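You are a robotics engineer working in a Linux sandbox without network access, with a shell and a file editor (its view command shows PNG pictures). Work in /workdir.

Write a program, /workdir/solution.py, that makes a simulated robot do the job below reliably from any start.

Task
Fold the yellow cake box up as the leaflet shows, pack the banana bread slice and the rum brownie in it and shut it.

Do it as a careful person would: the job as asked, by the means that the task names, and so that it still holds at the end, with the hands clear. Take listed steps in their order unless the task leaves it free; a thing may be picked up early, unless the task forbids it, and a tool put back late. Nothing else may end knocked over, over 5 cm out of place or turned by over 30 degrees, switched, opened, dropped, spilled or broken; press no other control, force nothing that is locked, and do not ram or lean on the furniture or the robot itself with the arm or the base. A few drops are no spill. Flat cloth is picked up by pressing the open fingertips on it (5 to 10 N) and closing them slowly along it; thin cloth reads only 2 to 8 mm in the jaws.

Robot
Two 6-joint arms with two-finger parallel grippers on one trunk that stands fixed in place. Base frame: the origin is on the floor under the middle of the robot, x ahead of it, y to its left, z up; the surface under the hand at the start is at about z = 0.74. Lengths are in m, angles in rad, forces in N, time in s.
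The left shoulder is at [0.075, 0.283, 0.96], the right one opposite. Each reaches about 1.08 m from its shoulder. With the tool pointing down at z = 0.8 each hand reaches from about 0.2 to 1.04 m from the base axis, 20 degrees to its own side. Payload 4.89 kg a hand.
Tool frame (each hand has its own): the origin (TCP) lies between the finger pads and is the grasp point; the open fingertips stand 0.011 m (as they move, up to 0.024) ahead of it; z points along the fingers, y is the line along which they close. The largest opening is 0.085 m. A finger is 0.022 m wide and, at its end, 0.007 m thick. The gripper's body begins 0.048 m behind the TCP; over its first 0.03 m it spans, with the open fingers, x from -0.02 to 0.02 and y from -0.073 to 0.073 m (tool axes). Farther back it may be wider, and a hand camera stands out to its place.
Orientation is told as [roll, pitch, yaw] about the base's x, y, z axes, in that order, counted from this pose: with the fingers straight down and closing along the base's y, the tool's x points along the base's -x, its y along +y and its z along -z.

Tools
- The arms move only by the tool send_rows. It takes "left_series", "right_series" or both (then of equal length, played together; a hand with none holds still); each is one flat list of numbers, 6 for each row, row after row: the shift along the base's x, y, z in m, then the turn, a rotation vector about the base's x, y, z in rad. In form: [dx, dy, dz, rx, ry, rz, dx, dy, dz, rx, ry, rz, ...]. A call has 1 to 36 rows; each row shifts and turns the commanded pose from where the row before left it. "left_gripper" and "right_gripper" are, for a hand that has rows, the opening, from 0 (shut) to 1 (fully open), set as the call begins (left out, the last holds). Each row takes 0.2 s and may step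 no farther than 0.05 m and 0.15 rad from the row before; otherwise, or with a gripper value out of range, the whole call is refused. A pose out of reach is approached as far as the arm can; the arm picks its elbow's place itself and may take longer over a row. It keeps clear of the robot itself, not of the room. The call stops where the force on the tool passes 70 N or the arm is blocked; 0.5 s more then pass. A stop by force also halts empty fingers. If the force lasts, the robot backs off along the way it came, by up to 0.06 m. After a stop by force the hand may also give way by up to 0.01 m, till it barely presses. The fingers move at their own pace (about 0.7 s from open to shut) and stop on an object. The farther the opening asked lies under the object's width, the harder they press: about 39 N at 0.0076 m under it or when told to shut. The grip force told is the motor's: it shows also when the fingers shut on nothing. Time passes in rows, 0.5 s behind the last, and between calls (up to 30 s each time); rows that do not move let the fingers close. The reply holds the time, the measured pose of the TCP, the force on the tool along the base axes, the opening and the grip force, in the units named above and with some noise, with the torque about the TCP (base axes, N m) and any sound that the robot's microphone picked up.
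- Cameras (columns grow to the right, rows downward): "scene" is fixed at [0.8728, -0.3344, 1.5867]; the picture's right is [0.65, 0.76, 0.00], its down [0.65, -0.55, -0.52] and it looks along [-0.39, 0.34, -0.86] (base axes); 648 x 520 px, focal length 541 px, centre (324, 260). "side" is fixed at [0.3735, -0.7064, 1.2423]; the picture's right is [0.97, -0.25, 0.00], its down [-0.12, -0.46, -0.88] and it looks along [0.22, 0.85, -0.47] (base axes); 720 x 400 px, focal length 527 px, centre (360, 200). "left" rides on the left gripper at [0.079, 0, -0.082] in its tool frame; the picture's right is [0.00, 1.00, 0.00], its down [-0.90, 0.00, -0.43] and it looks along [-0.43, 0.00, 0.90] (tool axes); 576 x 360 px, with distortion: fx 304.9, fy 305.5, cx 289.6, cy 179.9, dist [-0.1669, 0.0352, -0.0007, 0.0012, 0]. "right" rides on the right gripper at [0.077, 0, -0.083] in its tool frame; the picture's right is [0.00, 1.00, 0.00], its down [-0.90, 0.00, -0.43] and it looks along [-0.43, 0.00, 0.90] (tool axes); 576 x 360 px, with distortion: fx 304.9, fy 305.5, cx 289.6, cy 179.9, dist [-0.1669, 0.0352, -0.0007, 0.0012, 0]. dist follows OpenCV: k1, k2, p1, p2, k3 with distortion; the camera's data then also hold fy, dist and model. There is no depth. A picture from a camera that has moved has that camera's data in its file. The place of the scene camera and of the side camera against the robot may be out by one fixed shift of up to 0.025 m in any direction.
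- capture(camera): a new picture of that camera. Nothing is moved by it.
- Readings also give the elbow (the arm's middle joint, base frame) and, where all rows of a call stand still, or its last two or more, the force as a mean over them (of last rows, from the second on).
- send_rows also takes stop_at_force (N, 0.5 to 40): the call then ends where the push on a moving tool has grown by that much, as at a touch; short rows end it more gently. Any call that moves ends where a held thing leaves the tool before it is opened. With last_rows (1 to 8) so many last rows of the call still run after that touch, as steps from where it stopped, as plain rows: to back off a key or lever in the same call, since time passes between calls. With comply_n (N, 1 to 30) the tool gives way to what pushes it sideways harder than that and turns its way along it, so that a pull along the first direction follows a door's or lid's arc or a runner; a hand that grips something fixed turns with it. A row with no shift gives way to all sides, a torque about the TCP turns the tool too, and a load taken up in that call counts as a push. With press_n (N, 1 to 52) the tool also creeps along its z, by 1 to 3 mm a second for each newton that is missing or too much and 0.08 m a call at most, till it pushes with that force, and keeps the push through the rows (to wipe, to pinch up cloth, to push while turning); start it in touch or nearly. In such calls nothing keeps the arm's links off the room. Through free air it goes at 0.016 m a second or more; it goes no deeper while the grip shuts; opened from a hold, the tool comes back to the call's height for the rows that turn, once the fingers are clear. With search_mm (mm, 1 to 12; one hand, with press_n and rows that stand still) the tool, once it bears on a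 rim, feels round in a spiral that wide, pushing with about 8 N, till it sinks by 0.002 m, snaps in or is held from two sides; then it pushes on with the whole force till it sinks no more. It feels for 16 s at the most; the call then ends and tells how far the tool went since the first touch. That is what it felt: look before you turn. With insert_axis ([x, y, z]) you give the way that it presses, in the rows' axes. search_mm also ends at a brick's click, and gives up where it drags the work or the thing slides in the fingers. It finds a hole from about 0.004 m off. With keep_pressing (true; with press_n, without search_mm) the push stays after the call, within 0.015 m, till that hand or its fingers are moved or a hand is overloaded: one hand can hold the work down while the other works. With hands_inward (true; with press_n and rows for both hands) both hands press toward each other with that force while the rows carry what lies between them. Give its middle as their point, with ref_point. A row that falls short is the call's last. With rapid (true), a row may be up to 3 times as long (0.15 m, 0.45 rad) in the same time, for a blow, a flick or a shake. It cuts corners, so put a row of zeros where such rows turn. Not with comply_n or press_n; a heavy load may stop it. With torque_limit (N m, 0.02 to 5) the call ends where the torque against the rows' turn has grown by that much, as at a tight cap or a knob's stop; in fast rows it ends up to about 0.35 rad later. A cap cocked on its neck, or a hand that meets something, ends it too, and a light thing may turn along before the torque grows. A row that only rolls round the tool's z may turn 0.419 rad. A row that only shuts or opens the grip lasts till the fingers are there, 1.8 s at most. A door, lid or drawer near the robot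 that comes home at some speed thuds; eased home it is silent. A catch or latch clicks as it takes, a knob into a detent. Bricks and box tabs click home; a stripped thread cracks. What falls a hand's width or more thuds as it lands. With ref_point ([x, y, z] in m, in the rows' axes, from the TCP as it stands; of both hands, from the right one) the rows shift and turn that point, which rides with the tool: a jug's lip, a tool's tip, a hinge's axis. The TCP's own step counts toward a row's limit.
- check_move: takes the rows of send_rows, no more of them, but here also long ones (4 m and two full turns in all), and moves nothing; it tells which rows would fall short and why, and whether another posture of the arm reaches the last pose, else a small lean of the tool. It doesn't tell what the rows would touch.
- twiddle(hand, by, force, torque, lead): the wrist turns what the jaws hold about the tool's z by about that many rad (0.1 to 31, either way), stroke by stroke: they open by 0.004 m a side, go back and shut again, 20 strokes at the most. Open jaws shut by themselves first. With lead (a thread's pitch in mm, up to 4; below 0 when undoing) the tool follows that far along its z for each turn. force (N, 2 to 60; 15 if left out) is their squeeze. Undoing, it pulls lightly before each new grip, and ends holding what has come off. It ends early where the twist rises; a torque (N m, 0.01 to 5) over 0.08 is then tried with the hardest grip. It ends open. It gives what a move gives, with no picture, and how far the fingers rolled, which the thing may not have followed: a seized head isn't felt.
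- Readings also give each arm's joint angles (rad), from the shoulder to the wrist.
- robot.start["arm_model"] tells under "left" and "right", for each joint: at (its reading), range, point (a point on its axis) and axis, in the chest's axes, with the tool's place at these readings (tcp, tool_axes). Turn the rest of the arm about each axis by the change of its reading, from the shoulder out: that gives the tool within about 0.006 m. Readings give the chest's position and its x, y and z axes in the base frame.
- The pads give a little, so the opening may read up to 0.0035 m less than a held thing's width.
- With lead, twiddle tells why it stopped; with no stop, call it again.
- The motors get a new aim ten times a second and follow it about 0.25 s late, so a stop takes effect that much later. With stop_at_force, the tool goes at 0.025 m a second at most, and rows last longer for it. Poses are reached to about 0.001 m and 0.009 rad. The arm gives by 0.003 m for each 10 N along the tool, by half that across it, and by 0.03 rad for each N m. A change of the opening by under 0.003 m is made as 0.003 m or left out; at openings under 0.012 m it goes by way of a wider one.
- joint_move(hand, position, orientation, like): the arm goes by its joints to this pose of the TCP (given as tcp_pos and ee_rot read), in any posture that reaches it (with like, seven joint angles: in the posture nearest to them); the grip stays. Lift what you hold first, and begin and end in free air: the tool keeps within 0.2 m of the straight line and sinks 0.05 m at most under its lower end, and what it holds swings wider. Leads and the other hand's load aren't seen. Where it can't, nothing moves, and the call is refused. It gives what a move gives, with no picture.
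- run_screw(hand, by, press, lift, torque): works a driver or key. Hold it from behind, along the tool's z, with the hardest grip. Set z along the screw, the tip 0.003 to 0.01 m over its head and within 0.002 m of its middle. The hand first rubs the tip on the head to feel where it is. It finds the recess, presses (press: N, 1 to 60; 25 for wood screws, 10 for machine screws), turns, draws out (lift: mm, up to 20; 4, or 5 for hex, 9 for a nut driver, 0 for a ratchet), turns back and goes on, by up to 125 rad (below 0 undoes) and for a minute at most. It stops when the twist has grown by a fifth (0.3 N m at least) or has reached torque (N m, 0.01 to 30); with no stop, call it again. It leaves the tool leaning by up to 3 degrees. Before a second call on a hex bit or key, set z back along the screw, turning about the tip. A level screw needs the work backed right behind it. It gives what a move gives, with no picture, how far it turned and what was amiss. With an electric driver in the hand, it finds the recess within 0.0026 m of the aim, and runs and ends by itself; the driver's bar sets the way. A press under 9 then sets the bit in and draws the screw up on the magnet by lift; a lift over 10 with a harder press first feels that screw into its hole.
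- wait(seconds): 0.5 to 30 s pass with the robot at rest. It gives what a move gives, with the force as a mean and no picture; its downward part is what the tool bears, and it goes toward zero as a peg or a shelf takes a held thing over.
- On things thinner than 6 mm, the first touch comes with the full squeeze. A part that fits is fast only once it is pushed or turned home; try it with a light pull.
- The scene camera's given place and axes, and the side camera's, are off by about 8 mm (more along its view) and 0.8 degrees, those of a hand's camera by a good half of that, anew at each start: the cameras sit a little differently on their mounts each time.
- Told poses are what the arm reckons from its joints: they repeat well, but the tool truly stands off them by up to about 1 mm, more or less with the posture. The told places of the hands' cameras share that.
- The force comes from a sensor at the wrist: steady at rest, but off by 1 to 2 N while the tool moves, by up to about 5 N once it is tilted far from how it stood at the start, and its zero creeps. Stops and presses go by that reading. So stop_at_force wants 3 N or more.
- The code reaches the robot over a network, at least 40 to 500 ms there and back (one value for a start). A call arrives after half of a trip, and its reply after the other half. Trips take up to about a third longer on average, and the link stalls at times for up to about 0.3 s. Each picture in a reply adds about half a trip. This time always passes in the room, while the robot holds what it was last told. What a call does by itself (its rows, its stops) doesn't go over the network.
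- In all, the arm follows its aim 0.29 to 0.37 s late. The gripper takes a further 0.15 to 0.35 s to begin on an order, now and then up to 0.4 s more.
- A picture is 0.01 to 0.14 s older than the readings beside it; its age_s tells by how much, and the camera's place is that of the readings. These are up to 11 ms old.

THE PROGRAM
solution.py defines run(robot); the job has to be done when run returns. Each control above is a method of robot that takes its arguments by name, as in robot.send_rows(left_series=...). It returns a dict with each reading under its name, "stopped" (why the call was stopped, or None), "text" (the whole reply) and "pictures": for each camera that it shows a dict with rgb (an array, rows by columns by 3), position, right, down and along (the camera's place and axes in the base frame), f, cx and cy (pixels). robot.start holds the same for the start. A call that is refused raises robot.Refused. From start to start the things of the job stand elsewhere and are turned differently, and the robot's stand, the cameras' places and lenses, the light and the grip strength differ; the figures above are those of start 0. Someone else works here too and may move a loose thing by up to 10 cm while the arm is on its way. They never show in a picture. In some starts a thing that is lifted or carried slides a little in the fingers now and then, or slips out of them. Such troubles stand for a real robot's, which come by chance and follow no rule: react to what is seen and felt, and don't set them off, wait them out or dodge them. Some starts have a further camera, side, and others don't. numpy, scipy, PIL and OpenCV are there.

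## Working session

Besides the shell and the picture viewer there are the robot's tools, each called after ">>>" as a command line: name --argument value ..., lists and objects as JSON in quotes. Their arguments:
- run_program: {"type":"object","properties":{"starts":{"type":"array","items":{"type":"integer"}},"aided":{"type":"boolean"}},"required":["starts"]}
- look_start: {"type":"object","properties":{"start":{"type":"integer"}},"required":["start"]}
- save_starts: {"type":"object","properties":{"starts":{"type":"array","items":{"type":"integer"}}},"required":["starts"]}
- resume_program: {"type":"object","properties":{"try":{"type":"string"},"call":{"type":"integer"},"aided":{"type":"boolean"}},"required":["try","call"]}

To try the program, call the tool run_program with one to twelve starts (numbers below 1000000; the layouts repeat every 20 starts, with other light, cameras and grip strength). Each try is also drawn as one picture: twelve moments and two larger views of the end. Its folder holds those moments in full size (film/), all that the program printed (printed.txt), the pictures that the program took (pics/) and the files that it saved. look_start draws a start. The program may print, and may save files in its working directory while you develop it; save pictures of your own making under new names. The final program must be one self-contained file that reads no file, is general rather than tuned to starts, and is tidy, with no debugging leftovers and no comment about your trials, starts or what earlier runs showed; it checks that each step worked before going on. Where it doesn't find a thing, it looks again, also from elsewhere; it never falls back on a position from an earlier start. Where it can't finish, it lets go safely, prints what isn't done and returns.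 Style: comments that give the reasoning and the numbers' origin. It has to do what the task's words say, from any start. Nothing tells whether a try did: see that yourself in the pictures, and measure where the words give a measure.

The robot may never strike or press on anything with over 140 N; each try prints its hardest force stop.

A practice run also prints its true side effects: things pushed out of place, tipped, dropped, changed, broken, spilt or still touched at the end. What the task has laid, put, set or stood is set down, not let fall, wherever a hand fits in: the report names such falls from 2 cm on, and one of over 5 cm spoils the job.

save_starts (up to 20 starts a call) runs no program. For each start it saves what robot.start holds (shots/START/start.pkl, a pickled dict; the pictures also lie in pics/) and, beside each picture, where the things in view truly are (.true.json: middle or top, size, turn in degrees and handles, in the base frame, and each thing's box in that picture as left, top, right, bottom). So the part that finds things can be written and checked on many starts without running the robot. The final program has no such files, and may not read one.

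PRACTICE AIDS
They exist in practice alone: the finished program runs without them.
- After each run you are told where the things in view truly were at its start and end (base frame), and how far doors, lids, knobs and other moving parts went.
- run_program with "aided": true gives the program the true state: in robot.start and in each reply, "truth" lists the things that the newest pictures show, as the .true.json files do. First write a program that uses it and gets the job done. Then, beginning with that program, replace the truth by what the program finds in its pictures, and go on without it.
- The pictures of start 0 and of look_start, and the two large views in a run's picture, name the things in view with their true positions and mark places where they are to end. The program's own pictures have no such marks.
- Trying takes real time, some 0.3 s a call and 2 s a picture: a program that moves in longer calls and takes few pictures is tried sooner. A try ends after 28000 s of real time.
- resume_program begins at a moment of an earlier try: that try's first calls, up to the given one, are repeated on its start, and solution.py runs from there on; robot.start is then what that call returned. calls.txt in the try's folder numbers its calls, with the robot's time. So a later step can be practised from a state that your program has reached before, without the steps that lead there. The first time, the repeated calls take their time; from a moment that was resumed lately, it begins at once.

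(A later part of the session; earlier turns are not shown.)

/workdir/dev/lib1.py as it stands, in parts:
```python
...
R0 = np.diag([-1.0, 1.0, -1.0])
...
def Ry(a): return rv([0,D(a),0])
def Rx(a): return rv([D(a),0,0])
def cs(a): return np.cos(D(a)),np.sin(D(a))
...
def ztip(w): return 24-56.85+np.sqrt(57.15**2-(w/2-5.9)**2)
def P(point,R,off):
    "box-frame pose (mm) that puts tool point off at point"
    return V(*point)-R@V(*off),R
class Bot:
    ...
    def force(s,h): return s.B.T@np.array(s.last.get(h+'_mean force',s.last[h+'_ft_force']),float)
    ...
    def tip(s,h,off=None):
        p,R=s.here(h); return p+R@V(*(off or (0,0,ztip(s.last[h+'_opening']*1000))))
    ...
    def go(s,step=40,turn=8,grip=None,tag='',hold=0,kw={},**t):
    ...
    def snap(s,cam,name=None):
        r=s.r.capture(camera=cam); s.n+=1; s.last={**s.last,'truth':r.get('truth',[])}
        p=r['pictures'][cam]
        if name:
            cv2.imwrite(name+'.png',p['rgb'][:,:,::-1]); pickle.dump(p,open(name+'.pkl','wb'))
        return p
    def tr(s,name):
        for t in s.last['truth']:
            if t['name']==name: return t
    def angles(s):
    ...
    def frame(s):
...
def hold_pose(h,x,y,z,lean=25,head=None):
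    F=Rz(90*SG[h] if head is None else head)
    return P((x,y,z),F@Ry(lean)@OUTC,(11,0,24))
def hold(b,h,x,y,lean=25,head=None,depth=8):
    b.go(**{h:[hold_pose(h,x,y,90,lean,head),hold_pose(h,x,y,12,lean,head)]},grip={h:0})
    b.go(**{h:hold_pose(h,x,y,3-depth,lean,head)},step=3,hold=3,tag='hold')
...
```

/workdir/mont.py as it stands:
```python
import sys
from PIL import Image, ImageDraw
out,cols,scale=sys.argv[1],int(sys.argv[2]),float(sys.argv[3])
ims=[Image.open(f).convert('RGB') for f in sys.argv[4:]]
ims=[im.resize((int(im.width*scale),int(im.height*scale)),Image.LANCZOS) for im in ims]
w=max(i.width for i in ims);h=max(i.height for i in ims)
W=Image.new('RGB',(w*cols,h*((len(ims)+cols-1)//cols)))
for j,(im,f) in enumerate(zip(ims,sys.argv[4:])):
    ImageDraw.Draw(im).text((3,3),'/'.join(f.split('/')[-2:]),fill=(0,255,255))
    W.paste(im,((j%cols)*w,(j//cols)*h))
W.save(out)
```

View /workdir/v/a.png

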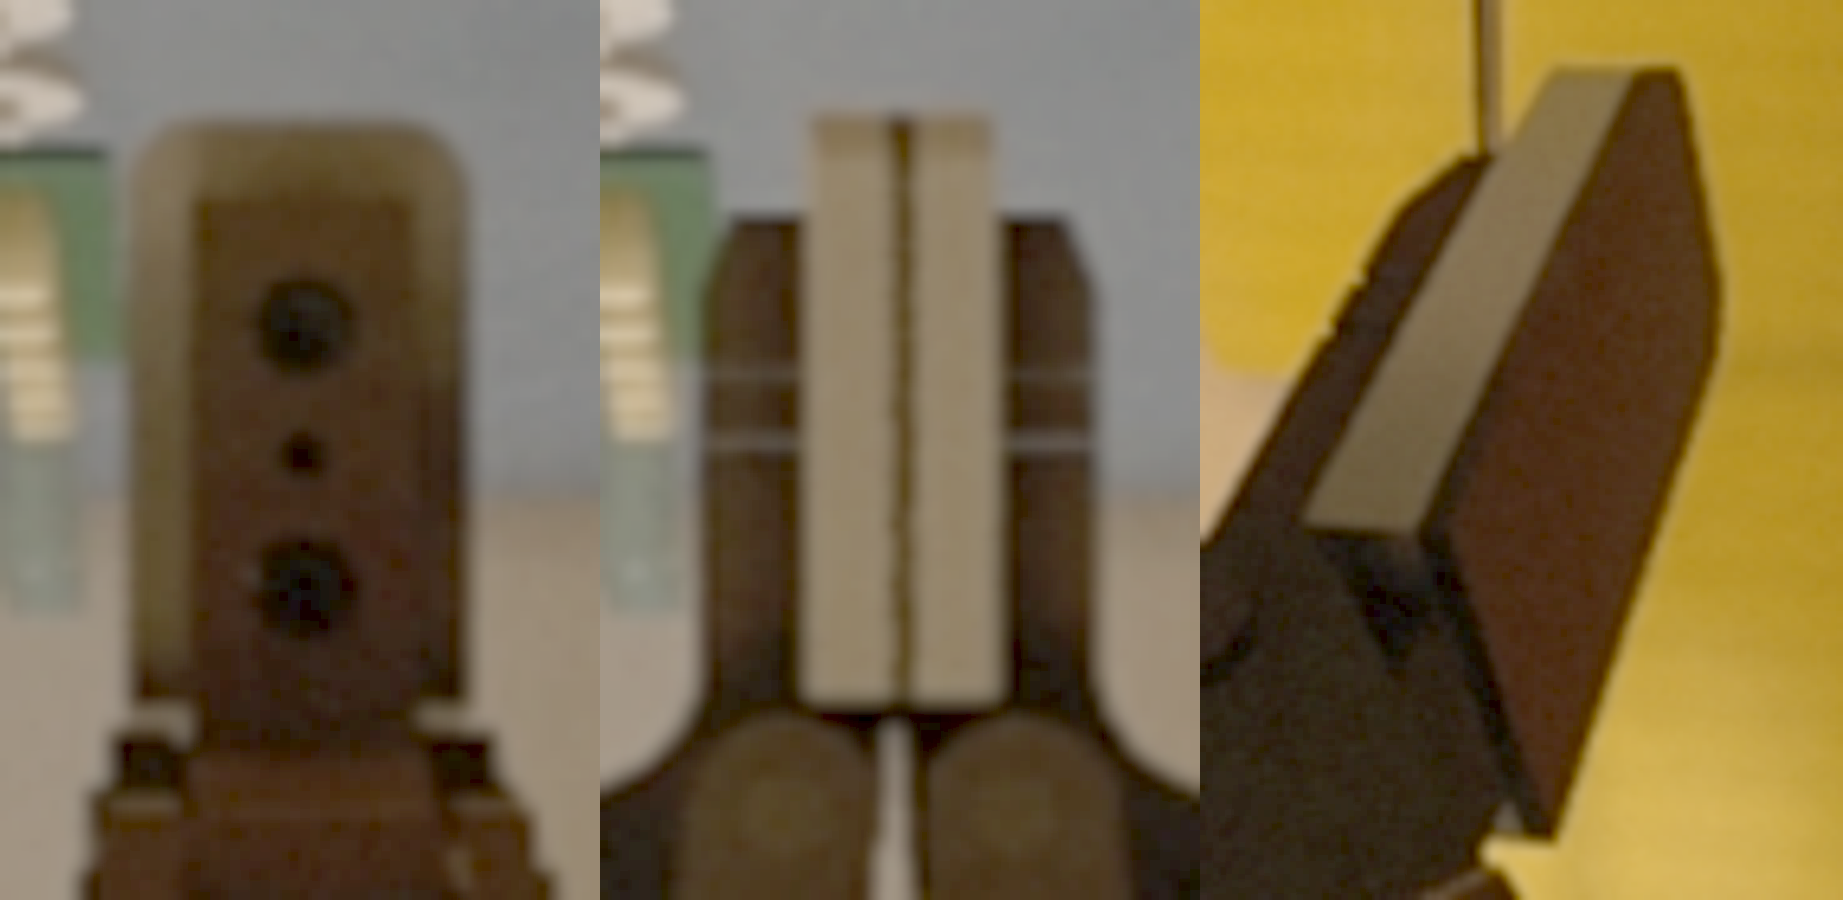

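```bash
cd /workdir; cat > dev/e4.py <<'E'
def run(robot):
    b=Bot(robot); b.frame(); b.snap('side')
    b.go(right=P((0,-150,120),R0,(0,0,24)),left=hold_pose('left',0,40,120),grip={'left':0,'right':0})
    hold(b,'left',0,40,depth=11)
    off=(0,6.4,24)
    b.go(right=P((0,-137,8),R0,off)); b.go(right=P((0,-137,-3),R0,off),step=2,kw=dict(stop_at_force=4),tag='table'); zt=b.tip('right')[2]; print('table',zt)
    def trial(z0,over,al,off,w,end=21):
        R=Rx(al)@R0
        b.go(right=[P((0,-136,14),R,off),P((0,-136,zt+z0),R,off)],step=5,hold=3,grip={'right':w}); F0=b.force('right')
        o=f'z0={z0} over={over} al={al} w={w} z={b.tip("right",off)[2]-zt:.1f}:'
        for ths in ([0],[3,6,9],[12,15],[18,end]):
            b.go(right=[P((0,-86.5-(45.5-over)*cs(t)[0],zt+z0+45.5*cs(t)[1]),R,off) for t in ths],step=1.5,hold=3)
            F=F0-b.force('right'); a=b.tr('yellow cake box right side')['now']; c,s=cs(a)
            o+=f'  [{ths[-1]}] {a:.1f} N={F[1]*c-F[2]*s:.1f} T={F[1]*s+F[2]*c:.1f}'
        b.go(right=P((0,-137,zt+z0+4),R,off),step=3)
        print(o,b.angles()); b.frame()
    for z0,over in [(0.5,4),(1.5,4),(0.5,2.5)]: trial(z0,over,0,off,0)
    for z0,over in [(0.8,4),(1.5,4),(0.8,2.5)]: trial(z0,over,4,(0,-42.5,11),85)
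E
cat dev/lib1.py dev/e4.py > solution.py
```

```text
(no output)
```

>>> run_program --starts '[7]' --aided true

```text
start 7: the program ran to its end; ended at 96 s after 42 calls; force stops 0; side effects: cake box is still touched; picture: runs/010_start7/film.png
truly, at the start (base frame, m): yellow cake box middle [0.56, -0.007, 0.741], turned -87.0 degrees; banana bread slice middle [0.641, 0.279, 0.757], turned -108.0 degrees; yellow cake box inside top [0.562, -0.006, 0.743], turned -87.0 degrees; rum brownie middle [0.61, -0.298, 0.758], turned 121.0 degrees; white cake board middle [0.61, -0.298, 0.744], turned 117.0 degrees; yellow cake box right back ear middle [0.659, -0.111, 0.741], turned to 0.0 degrees (shut 90.0, open 0.0); yellow cake box right side middle [0.566, -0.116, 0.741], turned to 0.0 degrees (shut 90.0, open 0.0); yellow cake box right lid wing middle [0.751, -0.096, 0.741], turned to 0.0 degrees (shut 90.0, open 0.0); yellow cake box right front ear middle [0.469, -0.12, 0.741], turned to -0.0 degrees (shut 90.0, open 0.0); yellow cake box left side middle [0.555, 0.102, 0.741], turned to 0.0 degrees (shut 90.0, open 0.0); yellow cake box left front ear middle [0.458, 0.098, 0.741], turned to -0.0 degrees (shut 90.0, open 0.0); yellow cake box left back ear middle [0.649, 0.107, 0.741], turned to 0.0 degrees (shut 90.0, open 0.0); green cake board middle [0.641, 0.279, 0.744], turned -104.0 degrees; yellow cake box back wall middle [0.655, -0.002, 0.741], turned to -0.0 degrees (shut 90.0, open 0.0); yellow cake box front wall middle [0.466, -0.011, 0.741], turned to -0.0 degrees (shut 90.0, open 0.0); yellow cake box lid middle [0.743, 0.002, 0.741], turned to 0.0 degrees (shut 90.0, open 0.0)
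truly, at the end (base frame, m): yellow cake box middle [0.561, 0.002, 0.741], turned -88.0 degrees; banana bread slice middle [0.641, 0.279, 0.757], turned -108.0 degrees; yellow cake box inside top [0.563, 0.002, 0.743], turned -88.0 degrees; rum brownie middle [0.61, -0.298, 0.758], turned 121.0 degrees; yellow cake box right side middle [0.565, -0.107, 0.742], turned to 1.1 degrees (shut 90.0, open 0.0); yellow cake box left side middle [0.556, 0.111, 0.742], turned to 0.1 degrees (shut 90.0, open 0.0); yellow cake box right back ear middle [0.659, -0.103, 0.742], turned to 0.0 degrees (shut 90.0, open 0.0); yellow cake box right front ear middle [0.469, -0.11, 0.742], turned to 0.0 degrees (shut 90.0, open 0.0); yellow cake box back wall middle [0.655, 0.006, 0.741], turned to 0.0 degrees (shut 90.0, open 0.0); yellow cake box front wall middle [0.467, -0.001, 0.742], turned to 0.0 degrees (shut 90.0, open 0.0); yellow cake box left back ear middle [0.65, 0.115, 0.742], turned to 0.0 degrees (shut 90.0, open 0.0); yellow cake box left front ear middle [0.46, 0.107, 0.742], turned to 0.0 degrees (shut 90.0, open 0.0); yellow cake box wall top middle [0.441, -0.003, 0.742], turned to -0.0 degrees (shut 90.0, open 0.0); yellow cake box inner wall middle [0.415, -0.004, 0.742], turned to -0.0 degrees (shut 90.0, open 0.0); yellow cake box right lid wing middle [0.751, -0.089, 0.742], turned to 0.0 degrees (shut 90.0, open 0.0); yellow cake box lid middle [0.744, 0.01, 0.741], turned to -0.0 degrees (shut 90.0, open 0.0)
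truly, parts that move: yellow cake box right back ear turns from 90 (shut) to 0 (open) degrees: 0 at the start, 0 to 0 on the way, 0 at the end; yellow cake box right side turns from 90 (shut) to 0 (open) degrees: 0 at the start, 0 to 1.3 on the way, 1.1 at the end; yellow cake box right lid wing turns from 90 (shut) to 0 (open) degrees: 0 at the start, 0 to 0 on the way, 0 at the end; yellow cake box right front ear turns from 90 (shut) to 0 (open) degrees: -0 at the start, -0 to -0 on the way, 0 at the end; yellow cake box left side turns from 90 (shut) to 0 (open) degrees: 0 at the start, 0 to 0.1 on the way, 0.1 at the end; yellow cake box left front ear turns from 90 (shut) to 0 (open) degrees: -0 at the start, -0 to -0 on the way, 0 at the end; yellow cake box left back ear turns from 90 (shut) to 0 (open) degrees: 0 at the start, 0 to 0 on the way, 0 at the end; yellow cake box back wall turns from 90 (shut) to 0 (open) degrees: -0 at the start, -0 to -0 on the way, 0 at the end
frame [560.3  -6.7 740. ] 2.82
[4] hold l tip=(0 30 7) e=(0.4 -0.4 10.2) F=(-7.3 0.6 24.2) op=0/23 | 
[6] table r tip=(0 -144 -0) e=(0.1 -0.4 2.7) F=(0.2 -0.4 1.4) op=0/27 STOP stopped in row 6 (right hand): the force on the tool changed by as muc | 
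table -0.2945387728123663
z0=0.5 over=4 al=0 w=0 z=0.3:  [0] -0.0 N=3.5 T=-3.5  [9] -0.0 N=0.2 T=0.1  [15] -0.0 N=-0.5 T=1.1  [21] -0.0 N=0.1 T=0.7 
frame [560.7  -6.1 740. ] 2.9
z0=1.5 over=4 al=0 w=0 z=1.4:  [0] -0.0 N=1.4 T=-2.2  [9] -0.0 N=-0.5 T=0.4  [15] -0.0 N=-0.5 T=0.6  [21] -0.0 N=-0.1 T=0.7 
frame [560.7  -5.9 740. ] 2.85
z0=0.5 over=2.5 al=0 w=0 z=0.7:  [0] -0.0 N=2.2 T=-0.1  [9] 0.9 N=-0.0 T=0.8  [15] 0.9 N=-0.1 T=0.5  [21] 0.9 N=-0.1 T=0.9 
frame [560.7  -4.7 740. ] 2.65
z0=0.8 over=4 al=4 w=85 z=-0.0:  [0] 0.7 N=3.5 T=1.0  [9] 1.2 N=0.9 T=1.8  [15] 1.2 N=0.9 T=1.1  [21] 1.2 N=0.5 T=1.7 RS=1 box=[ 0.  3. -0.],0,0
frame [560.7  -1.8 740. ] 2.58
z0=1.5 over=4 al=4 w=85 z=1.8:  [0] 0.6 N=2.1 T=0.4  [9] 1.3 N=0.2 T=0.5  [15] 1.3 N=0.2 T=0.6  [21] 1.3 N=-0.1 T=1.0 box=[ 0.  3. -0.],-1,0
frame [560.7   1.1 740. ] 2.4
z0=0.8 over=2.5 al=4 w=85 z=0.7:  [0] 1.2 N=2.2 T=1.1  [9] 1.1 N=0.4 T=1.0  [15] 1.1 N=0.1 T=0.5  [21] 1.1 N=0.5 T=0.6 
frame [560.7   2.1 740. ] 2.4
```

```bash
cd /workdir; cat > dev/e4.py <<'E'
def run(robot):
    b=Bot(robot); b.frame(); b.snap('side')
    b.go(right=P((0,-150,120),R0,(0,0,24)),left=hold_pose('left',0,40,120),grip={'left':0,'right':0})
    off=(0,6.4,24)
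    b.go(right=P((0,-137,8),R0,off)); b.go(right=P((0,-137,-3),R0,off),step=2,kw=dict(stop_at_force=4),tag='table'); zt=b.tip('right')[2]; print('table',zt)
    b.go(right=P((0,-137,30),R0,off))
    hold(b,'left',0,40,depth=13)
    def trial(z0,over,al,off,w,end=21):
        R=Rx(al)@R0
        b.go(right=P((0,-136,34),R,off),grip={'right':w},hold=3)
        b.go(right=[P((0,-136,14),R,off),P((0,-136,zt+z0),R,off)],step=5,hold=3); F0=b.force('right')
        o=f'z0={z0} over={over} al={al} w={w} z={b.tip("right",off)[2]-zt:.1f} F0={F0}:'
        for ths in ([0],[3,6],[9,12],[15,18,end]):
            b.go(right=[P((0,-86.5-(45.5-over)*cs(t)[0],zt+z0+45.5*cs(t)[1]),R,off) for t in ths],step=1.5,hold=3)
            F=F0-b.force('right'); a=b.tr('yellow cake box right side')['now']; c,s=cs(a)
            o+=f'  [{ths[-1]}] {a:.1f} N={F[1]*c-F[2]*s:.1f} T={F[1]*s+F[2]*c:.1f}'
            if ths==[0]: o+=f' op={b.last["right_opening"]}'; b.snap('right',f'p{z0}_{over}_{w}')
        b.go(right=P((0,-137,zt+z0+4),R,off),step=3)
        print(o,b.angles(),b.force('left')); b.frame()
    for z0,over in [(0.8,4),(1.5,4),(0.8,6)]: trial(z0,over,4,(0,-42.5,11),85)
    for z0,over in [(0.5,4),(0.5,6)]: trial(z0,over,0,off,0)
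E
cat dev/lib1.py dev/e4.py > solution.py
```

```text
(no output)
```

>>> run_program --starts '[7]' --aided true

```text
start 7: the program ran to its end; ended at 94 s after 47 calls; force stops 0; side effects: cake box is still touched; picture: runs/011_start7/film.png
truly, at the start (base frame, m): yellow cake box middle [0.56, -0.007, 0.741], turned -87.0 degrees; banana bread slice middle [0.641, 0.279, 0.757], turned -108.0 degrees; yellow cake box inside top [0.562, -0.006, 0.743], turned -87.0 degrees; rum brownie middle [0.61, -0.298, 0.758], turned 121.0 degrees; white cake board middle [0.61, -0.298, 0.744], turned 117.0 degrees; yellow cake box right back ear middle [0.659, -0.111, 0.741], turned to 0.0 degrees (shut 90.0, open 0.0); yellow cake box right side middle [0.566, -0.116, 0.741], turned to 0.0 degrees (shut 90.0, open 0.0); yellow cake box right lid wing middle [0.751, -0.096, 0.741], turned to 0.0 degrees (shut 90.0, open 0.0); yellow cake box right front ear middle [0.469, -0.12, 0.741], turned to -0.0 degrees (shut 90.0, open 0.0); yellow cake box left side middle [0.555, 0.102, 0.741], turned to 0.0 degrees (shut 90.0, open 0.0); yellow cake box left front ear middle [0.458, 0.098, 0.741], turned to -0.0 degrees (shut 90.0, open 0.0); yellow cake box left back ear middle [0.649, 0.107, 0.741], turned to 0.0 degrees (shut 90.0, open 0.0); green cake board middle [0.641, 0.279, 0.744], turned -104.0 degrees; yellow cake box back wall middle [0.655, -0.002, 0.741], turned to -0.0 degrees (shut 90.0, open 0.0); yellow cake box front wall middle [0.466, -0.011, 0.741], turned to -0.0 degrees (shut 90.0, open 0.0); yellow cake box lid middle [0.743, 0.002, 0.741], turned to 0.0 degrees (shut 90.0, open 0.0)
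truly, at the end (base frame, m): yellow cake box middle [0.562, -0.007, 0.741], turned -87.0 degrees; banana bread slice middle [0.641, 0.279, 0.757], turned -108.0 degrees; yellow cake box inside top [0.564, -0.007, 0.743], turned -87.0 degrees; rum brownie middle [0.61, -0.298, 0.758], turned 121.0 degrees; yellow cake box right side middle [0.567, -0.116, 0.741], turned to 0.0 degrees (shut 90.0, open 0.0); yellow cake box left side middle [0.557, 0.102, 0.741], turned to 0.0 degrees (shut 90.0, open 0.0); yellow cake box right back ear middle [0.661, -0.111, 0.742], turned to 0.0 degrees (shut 90.0, open 0.0); yellow cake box back wall middle [0.656, -0.002, 0.741], turned to 0.0 degrees (shut 90.0, open 0.0); yellow cake box right front ear middle [0.471, -0.12, 0.742], turned to 0.0 degrees (shut 90.0, open 0.0); yellow cake box front wall middle [0.468, -0.011, 0.742], turned to 0.0 degrees (shut 90.0, open 0.0); yellow cake box left back ear middle [0.65, 0.106, 0.741], turned to 0.0 degrees (shut 90.0, open 0.0); yellow cake box left front ear middle [0.46, 0.098, 0.742], turned to -0.0 degrees (shut 90.0, open 0.0); yellow cake box wall top middle [0.442, -0.012, 0.742], turned to -0.0 degrees (shut 90.0, open 0.0); yellow cake box inner wall middle [0.417, -0.014, 0.742], turned to -0.0 degrees (shut 90.0, open 0.0); white cake board middle [0.61, -0.298, 0.744], turned 117.0 degrees; yellow cake box lid middle [0.745, 0.002, 0.742], turned to -0.0 degrees (shut 90.0, open 0.0)
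truly, parts that move: yellow cake box right back ear turns from 90 (shut) to 0 (open) degrees: 0 at the start, 0 to 0 on the way, 0 at the end; yellow cake box right side turns from 90 (shut) to 0 (open) degrees: 0 at the start, 0 to 0 on the way, 0 at the end; yellow cake box right lid wing turns from 90 (shut) to 0 (open) degrees: 0 at the start, 0 to 0 on the way, -0 at the end; yellow cake box right front ear turns from 90 (shut) to 0 (open) degrees: -0 at the start, -0 to -0 on the way, 0 at the end; yellow cake box left side turns from 90 (shut) to 0 (open) degrees: 0 at the start, 0 to 0 on the way, 0 at the end; yellow cake box left front ear turns from 90 (shut) to 0 (open) degrees: -0 at the start, -0 to -0 on the way, -0 at the end; yellow cake box left back ear turns from 90 (shut) to 0 (open) degrees: 0 at the start, 0 to 0 on the way, 0 at the end; yellow cake box back wall turns from 90 (shut) to 0 (open) degrees: -0 at the start, -0 to -0 on the way, 0 at the end
frame [560.3  -6.7 740. ] 2.82
[4] table r tip=(0 -143 -0) e=(0.5 -0.0 2.7) F=(0.2 0.2 1.5) op=0/27 STOP stopped in row 6 (right hand): the force on the tool changed by as muc | 
table -0.2944427944013306
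[7] hold l tip=(0 30 7) e=(0.2 0.6 12.2) F=(-9.1 1.2 30.8) op=0/23 | 
z0=0.8 over=4 al=4 w=85 z=1.1 F0=[ 1.1 -0.3  0.8]:  [0] -0.0 N=3.4 T=-2.8 op=0.0852  [6] -0.0 N=0.6 T=0.5  [12] -0.0 N=0.8 T=0.7  [21] 0.0 N=-0.1 T=0.8  [-7.5  0.7 30.6]
frame [560.9  -6.7 740. ] 2.8
z0=1.5 over=4 al=4 w=85 z=2.1 F0=[ 1.  -0.6  0.4]:  [0] -0.0 N=2.2 T=-3.0 op=0.0852  [6] -0.0 N=-0.1 T=0.6  [12] -0.0 N=-0.3 T=0.7  [21] 0.0 N=-0.3 T=0.6  [-6.6  0.6 30.7]
frame [561.3  -6.7 740. ] 2.73
z0=0.8 over=6 al=4 w=85 z=0.9 F0=[ 1.1 -0.6  0.3]:  [0] -0.0 N=2.4 T=-3.6 op=0.0852  [6] -0.0 N=-0.1 T=0.2  [12] -0.0 N=0.3 T=0.4  [21] 0.0 N=0.0 T=0.8  [-6.   0.4 30.3]
frame [561.6  -6.8 740. ] 2.7
z0=0.5 over=4 al=0 w=0 z=0.1 F0=[ 1.  -0.3  0.9]:  [0] -0.0 N=2.8 T=-3.9 op=0.0  [6] -0.0 N=0.4 T=0.7  [12] -0.0 N=0.6 T=0.1  [21] 0.0 N=0.0 T=1.0  [-5.3  0.2 30.7]
frame [561.9  -6.8 740. ] 2.72
z0=0.5 over=6 al=0 w=0 z=0.6 F0=[ 0.6 -0.8  0.9]:  [0] -0.0 N=2.2 T=-4.2 op=0.0  [6] -0.0 N=-0.2 T=0.8  [12] -0.0 N=-0.5 T=0.6  [21] 0.0 N=-0.2 T=0.1  [-4.5  0.  30.7]
frame [562.1  -6.8 740. ] 2.73
```

```bash
cd /workdir; cat > dev/e4.py <<'E'
def run(robot):
    b=Bot(robot); b.frame(); b.snap('side')
    b.go(right=P((0,-180,60),R0,(0,0,24)),left=hold_pose('left',0,200,200),grip={'left':0,'right':0})
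    def touch(xy,R,off,z=0):
        b.go(right=P((*xy,z+6),R,off),step=10,hold=1); o=''
        for d in (3,5):
            b.go(right=P((*xy,z-d+2),R,off),step=3,hold=3); o+=f' z={b.tip("right",off)[2]:.2f} F={b.force("right")}'
        b.go(right=P((*xy,z+10),R,off),step=10)
        return o
    print('flat',touch((0,-170),R0,(0,0,24)))
    print('card',touch((0,-60),R0,(0,0,24),3))
    print('flap',touch((0,-120),R0,(0,0,24),3))
    for a in (8,16,30,45): print('y',a,touch((-40,-170),Rx(a)@R0,(0,-6.5,24)))
    for a in (8,16,30,45): print('x',a,touch((-40,-170),Ry(-a)@R0,(11,0,24)))
    b.go(right=P((-40,-180,60),R0,(0,0,24)),grip={'right':50},hold=3)
    print('open flat',touch((-40,-180),R0,(0,0,ztip(50))))
    for a in (8,20): print('open y',a,touch((-40,-210),Rx(a)@R0,(0,-31.5,ztip(50))))
E
cat dev/lib1.py dev/e4.py > solution.py; R=runs/011_start7; python3 mont.py v/a.png 2 1.5 $R/p0.8_6_85.png $R/p0.5_6_0.png
```

```text
(no output)
```

>>> run_program --starts '[7]' --aided true

```text
start 7: the program ran to its end; ended at 97 s after 59 calls; force stops 0; side effects: none; picture: runs/012_start7/film.png
truly, at the start (base frame, m): yellow cake box middle [0.56, -0.007, 0.741], turned -87.0 degrees; banana bread slice middle [0.641, 0.279, 0.757], turned -108.0 degrees; yellow cake box inside top [0.562, -0.006, 0.743], turned -87.0 degrees; rum brownie middle [0.61, -0.298, 0.758], turned 121.0 degrees; white cake board middle [0.61, -0.298, 0.744], turned 117.0 degrees; yellow cake box right back ear middle [0.659, -0.111, 0.741], turned to 0.0 degrees (shut 90.0, open 0.0); yellow cake box right side middle [0.566, -0.116, 0.741], turned to 0.0 degrees (shut 90.0, open 0.0); yellow cake box right lid wing middle [0.751, -0.096, 0.741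], turned to 0.0 degrees (shut 90.0, open 0.0); yellow cake box right front ear middle [0.469, -0.12, 0.741], turned to -0.0 degrees (shut 90.0, open 0.0); yellow cake box left side middle [0.555, 0.102, 0.741], turned to 0.0 degrees (shut 90.0, open 0.0); yellow cake box left front ear middle [0.458, 0.098, 0.741], turned to -0.0 degrees (shut 90.0, open 0.0); yellow cake box left back ear middle [0.649, 0.107, 0.741], turned to 0.0 degrees (shut 90.0, open 0.0); green cake board middle [0.641, 0.279, 0.744], turned -104.0 degrees; yellow cake box back wall middle [0.655, -0.002, 0.741], turned to -0.0 degrees (shut 90.0, open 0.0); yellow cake box front wall middle [0.466, -0.011, 0.741], turned to -0.0 degrees (shut 90.0, open 0.0); yellow cake box lid middle [0.743, 0.002, 0.741], turned to 0.0 degrees (shut 90.0, open 0.0)
truly, at the end (base frame, m): yellow cake box middle [0.56, -0.007, 0.742], turned -87.0 degrees; banana bread slice middle [0.641, 0.279, 0.757], turned -108.0 degrees; yellow cake box inside top [0.562, -0.007, 0.743], turned -87.0 degrees; rum brownie middle [0.61, -0.298, 0.758], turned 121.0 degrees; yellow cake box right side middle [0.565, -0.116, 0.742], turned to -0.0 degrees (shut 90.0, open 0.0); yellow cake box right front ear middle [0.469, -0.12, 0.742], turned to 0.0 degrees (shut 90.0, open 0.0); white cake board middle [0.61, -0.298, 0.744], turned 117.0 degrees; yellow cake box right back ear middle [0.659, -0.111, 0.742], turned to 0.0 degrees (shut 90.0, open 0.0); yellow cake box front wall middle [0.466, -0.011, 0.742], turned to 0.0 degrees (shut 90.0, open 0.0); yellow cake box wall top middle [0.44, -0.013, 0.742], turned to -0.0 degrees (shut 90.0, open 0.0); yellow cake box inner wall middle [0.415, -0.014, 0.742],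 turned to -0.0 degrees (shut 90.0, open 0.0); yellow cake box back wall middle [0.654, -0.002, 0.742], turned to -0.0 degrees (shut 90.0, open 0.0); yellow cake box left side middle [0.555, 0.102, 0.742], turned to -0.0 degrees (shut 90.0, open 0.0); yellow cake box right lid wing middle [0.751, -0.097, 0.742], turned to 0.0 degrees (shut 90.0, open 0.0); green cake board middle [0.641, 0.279, 0.744], turned -104.0 degrees; yellow cake box left back ear middle [0.648, 0.107, 0.742], turned to 0.0 degrees (shut 90.0, open 0.0)
truly, parts that move: yellow cake box right back ear turns from 90 (shut) to 0 (open) degrees: 0 at the start, 0 to 0 on the way, 0 at the end; yellow cake box right side turns from 90 (shut) to 0 (open) degrees: 0 at the start, 0 to 0 on the way, -0 at the end; yellow cake box right lid wing turns from 90 (shut) to 0 (open) degrees: 0 at the start, 0 to 0 on the way, 0 at the end; yellow cake box right front ear turns from 90 (shut) to 0 (open) degrees: -0 at the start, -0 to -0 on the way, 0 at the end; yellow cake box left side turns from 90 (shut) to 0 (open) degrees: 0 at the start, 0 to 0 on the way, -0 at the end; yellow cake box left front ear turns from 90 (shut) to 0 (open) degrees: -0 at the start, -0 to -0 on the way, -0 at the end; yellow cake box left back ear turns from 90 (shut) to 0 (open) degrees: 0 at the start, 0 to 0 on the way, 0 at the end; yellow cake box back wall turns from 90 (shut) to 0 (open) degrees: -0 at the start, -0 to -0 on the way, -0 at the end
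frame [560.3  -6.7 740. ] 2.82
flat  z=-0.50 F=[ 0.2 -0.5  2.4] z=-0.60 F=[-1.4 -0.9  8.5]
card  z=2.60 F=[ 0.7 -0.6  1.2] z=2.40 F=[-0.5 -1.3  7.8]
flap  z=2.50 F=[ 0.9 -0.8  3. ] z=2.40 F=[2.2 0.  7.2]
y 8  z=-0.79 F=[ 1.8 -0.   0.5] z=-0.85 F=[ 0.7 -1.1  5.3]
y 16  z=-0.86 F=[ 1.8 -0.7 -0.4] z=-1.16 F=[ 1.7 -1.4  3.9]
y 30  z=-1.44 F=[ 1.4 -0.4 -0.5] z=-1.51 F=[ 1.  -0.1  2.6]
y 45  z=-1.17 F=[ 0.8 -0.3 -0.9] z=-1.62 F=[-0.2  0.2  3.5]
x 8  z=-0.34 F=[0.4 0.3 3.2] z=-0.45 F=[-0.1 -0.8  8. ]
x 16  z=-0.42 F=[ 2.6 -0.1  1.7] z=-0.39 F=[ 3.2 -2.   6.8]
x 30  z=-0.59 F=[2.2 0.1 0.4] z=-0.58 F=[-1.5 -0.5  7.6]
x 45  z=-0.54 F=[ 2.7  0.9 -0.7] z=-0.59 F=[2.7 0.  6. ]
open flat  z=-0.31 F=[-0.1 -0.1  2.6] z=-0.51 F=[-0.9  2.4  8.3]
open y 8  z=-0.44 F=[ 0.4 -1.2  0.6] z=-0.61 F=[ 0.1 -3.1  6.9]
open y 20  z=-0.92 F=[2.1 0.5 2.1] z=-1.16 F=[ 1.9 -1.6  6.1]
```

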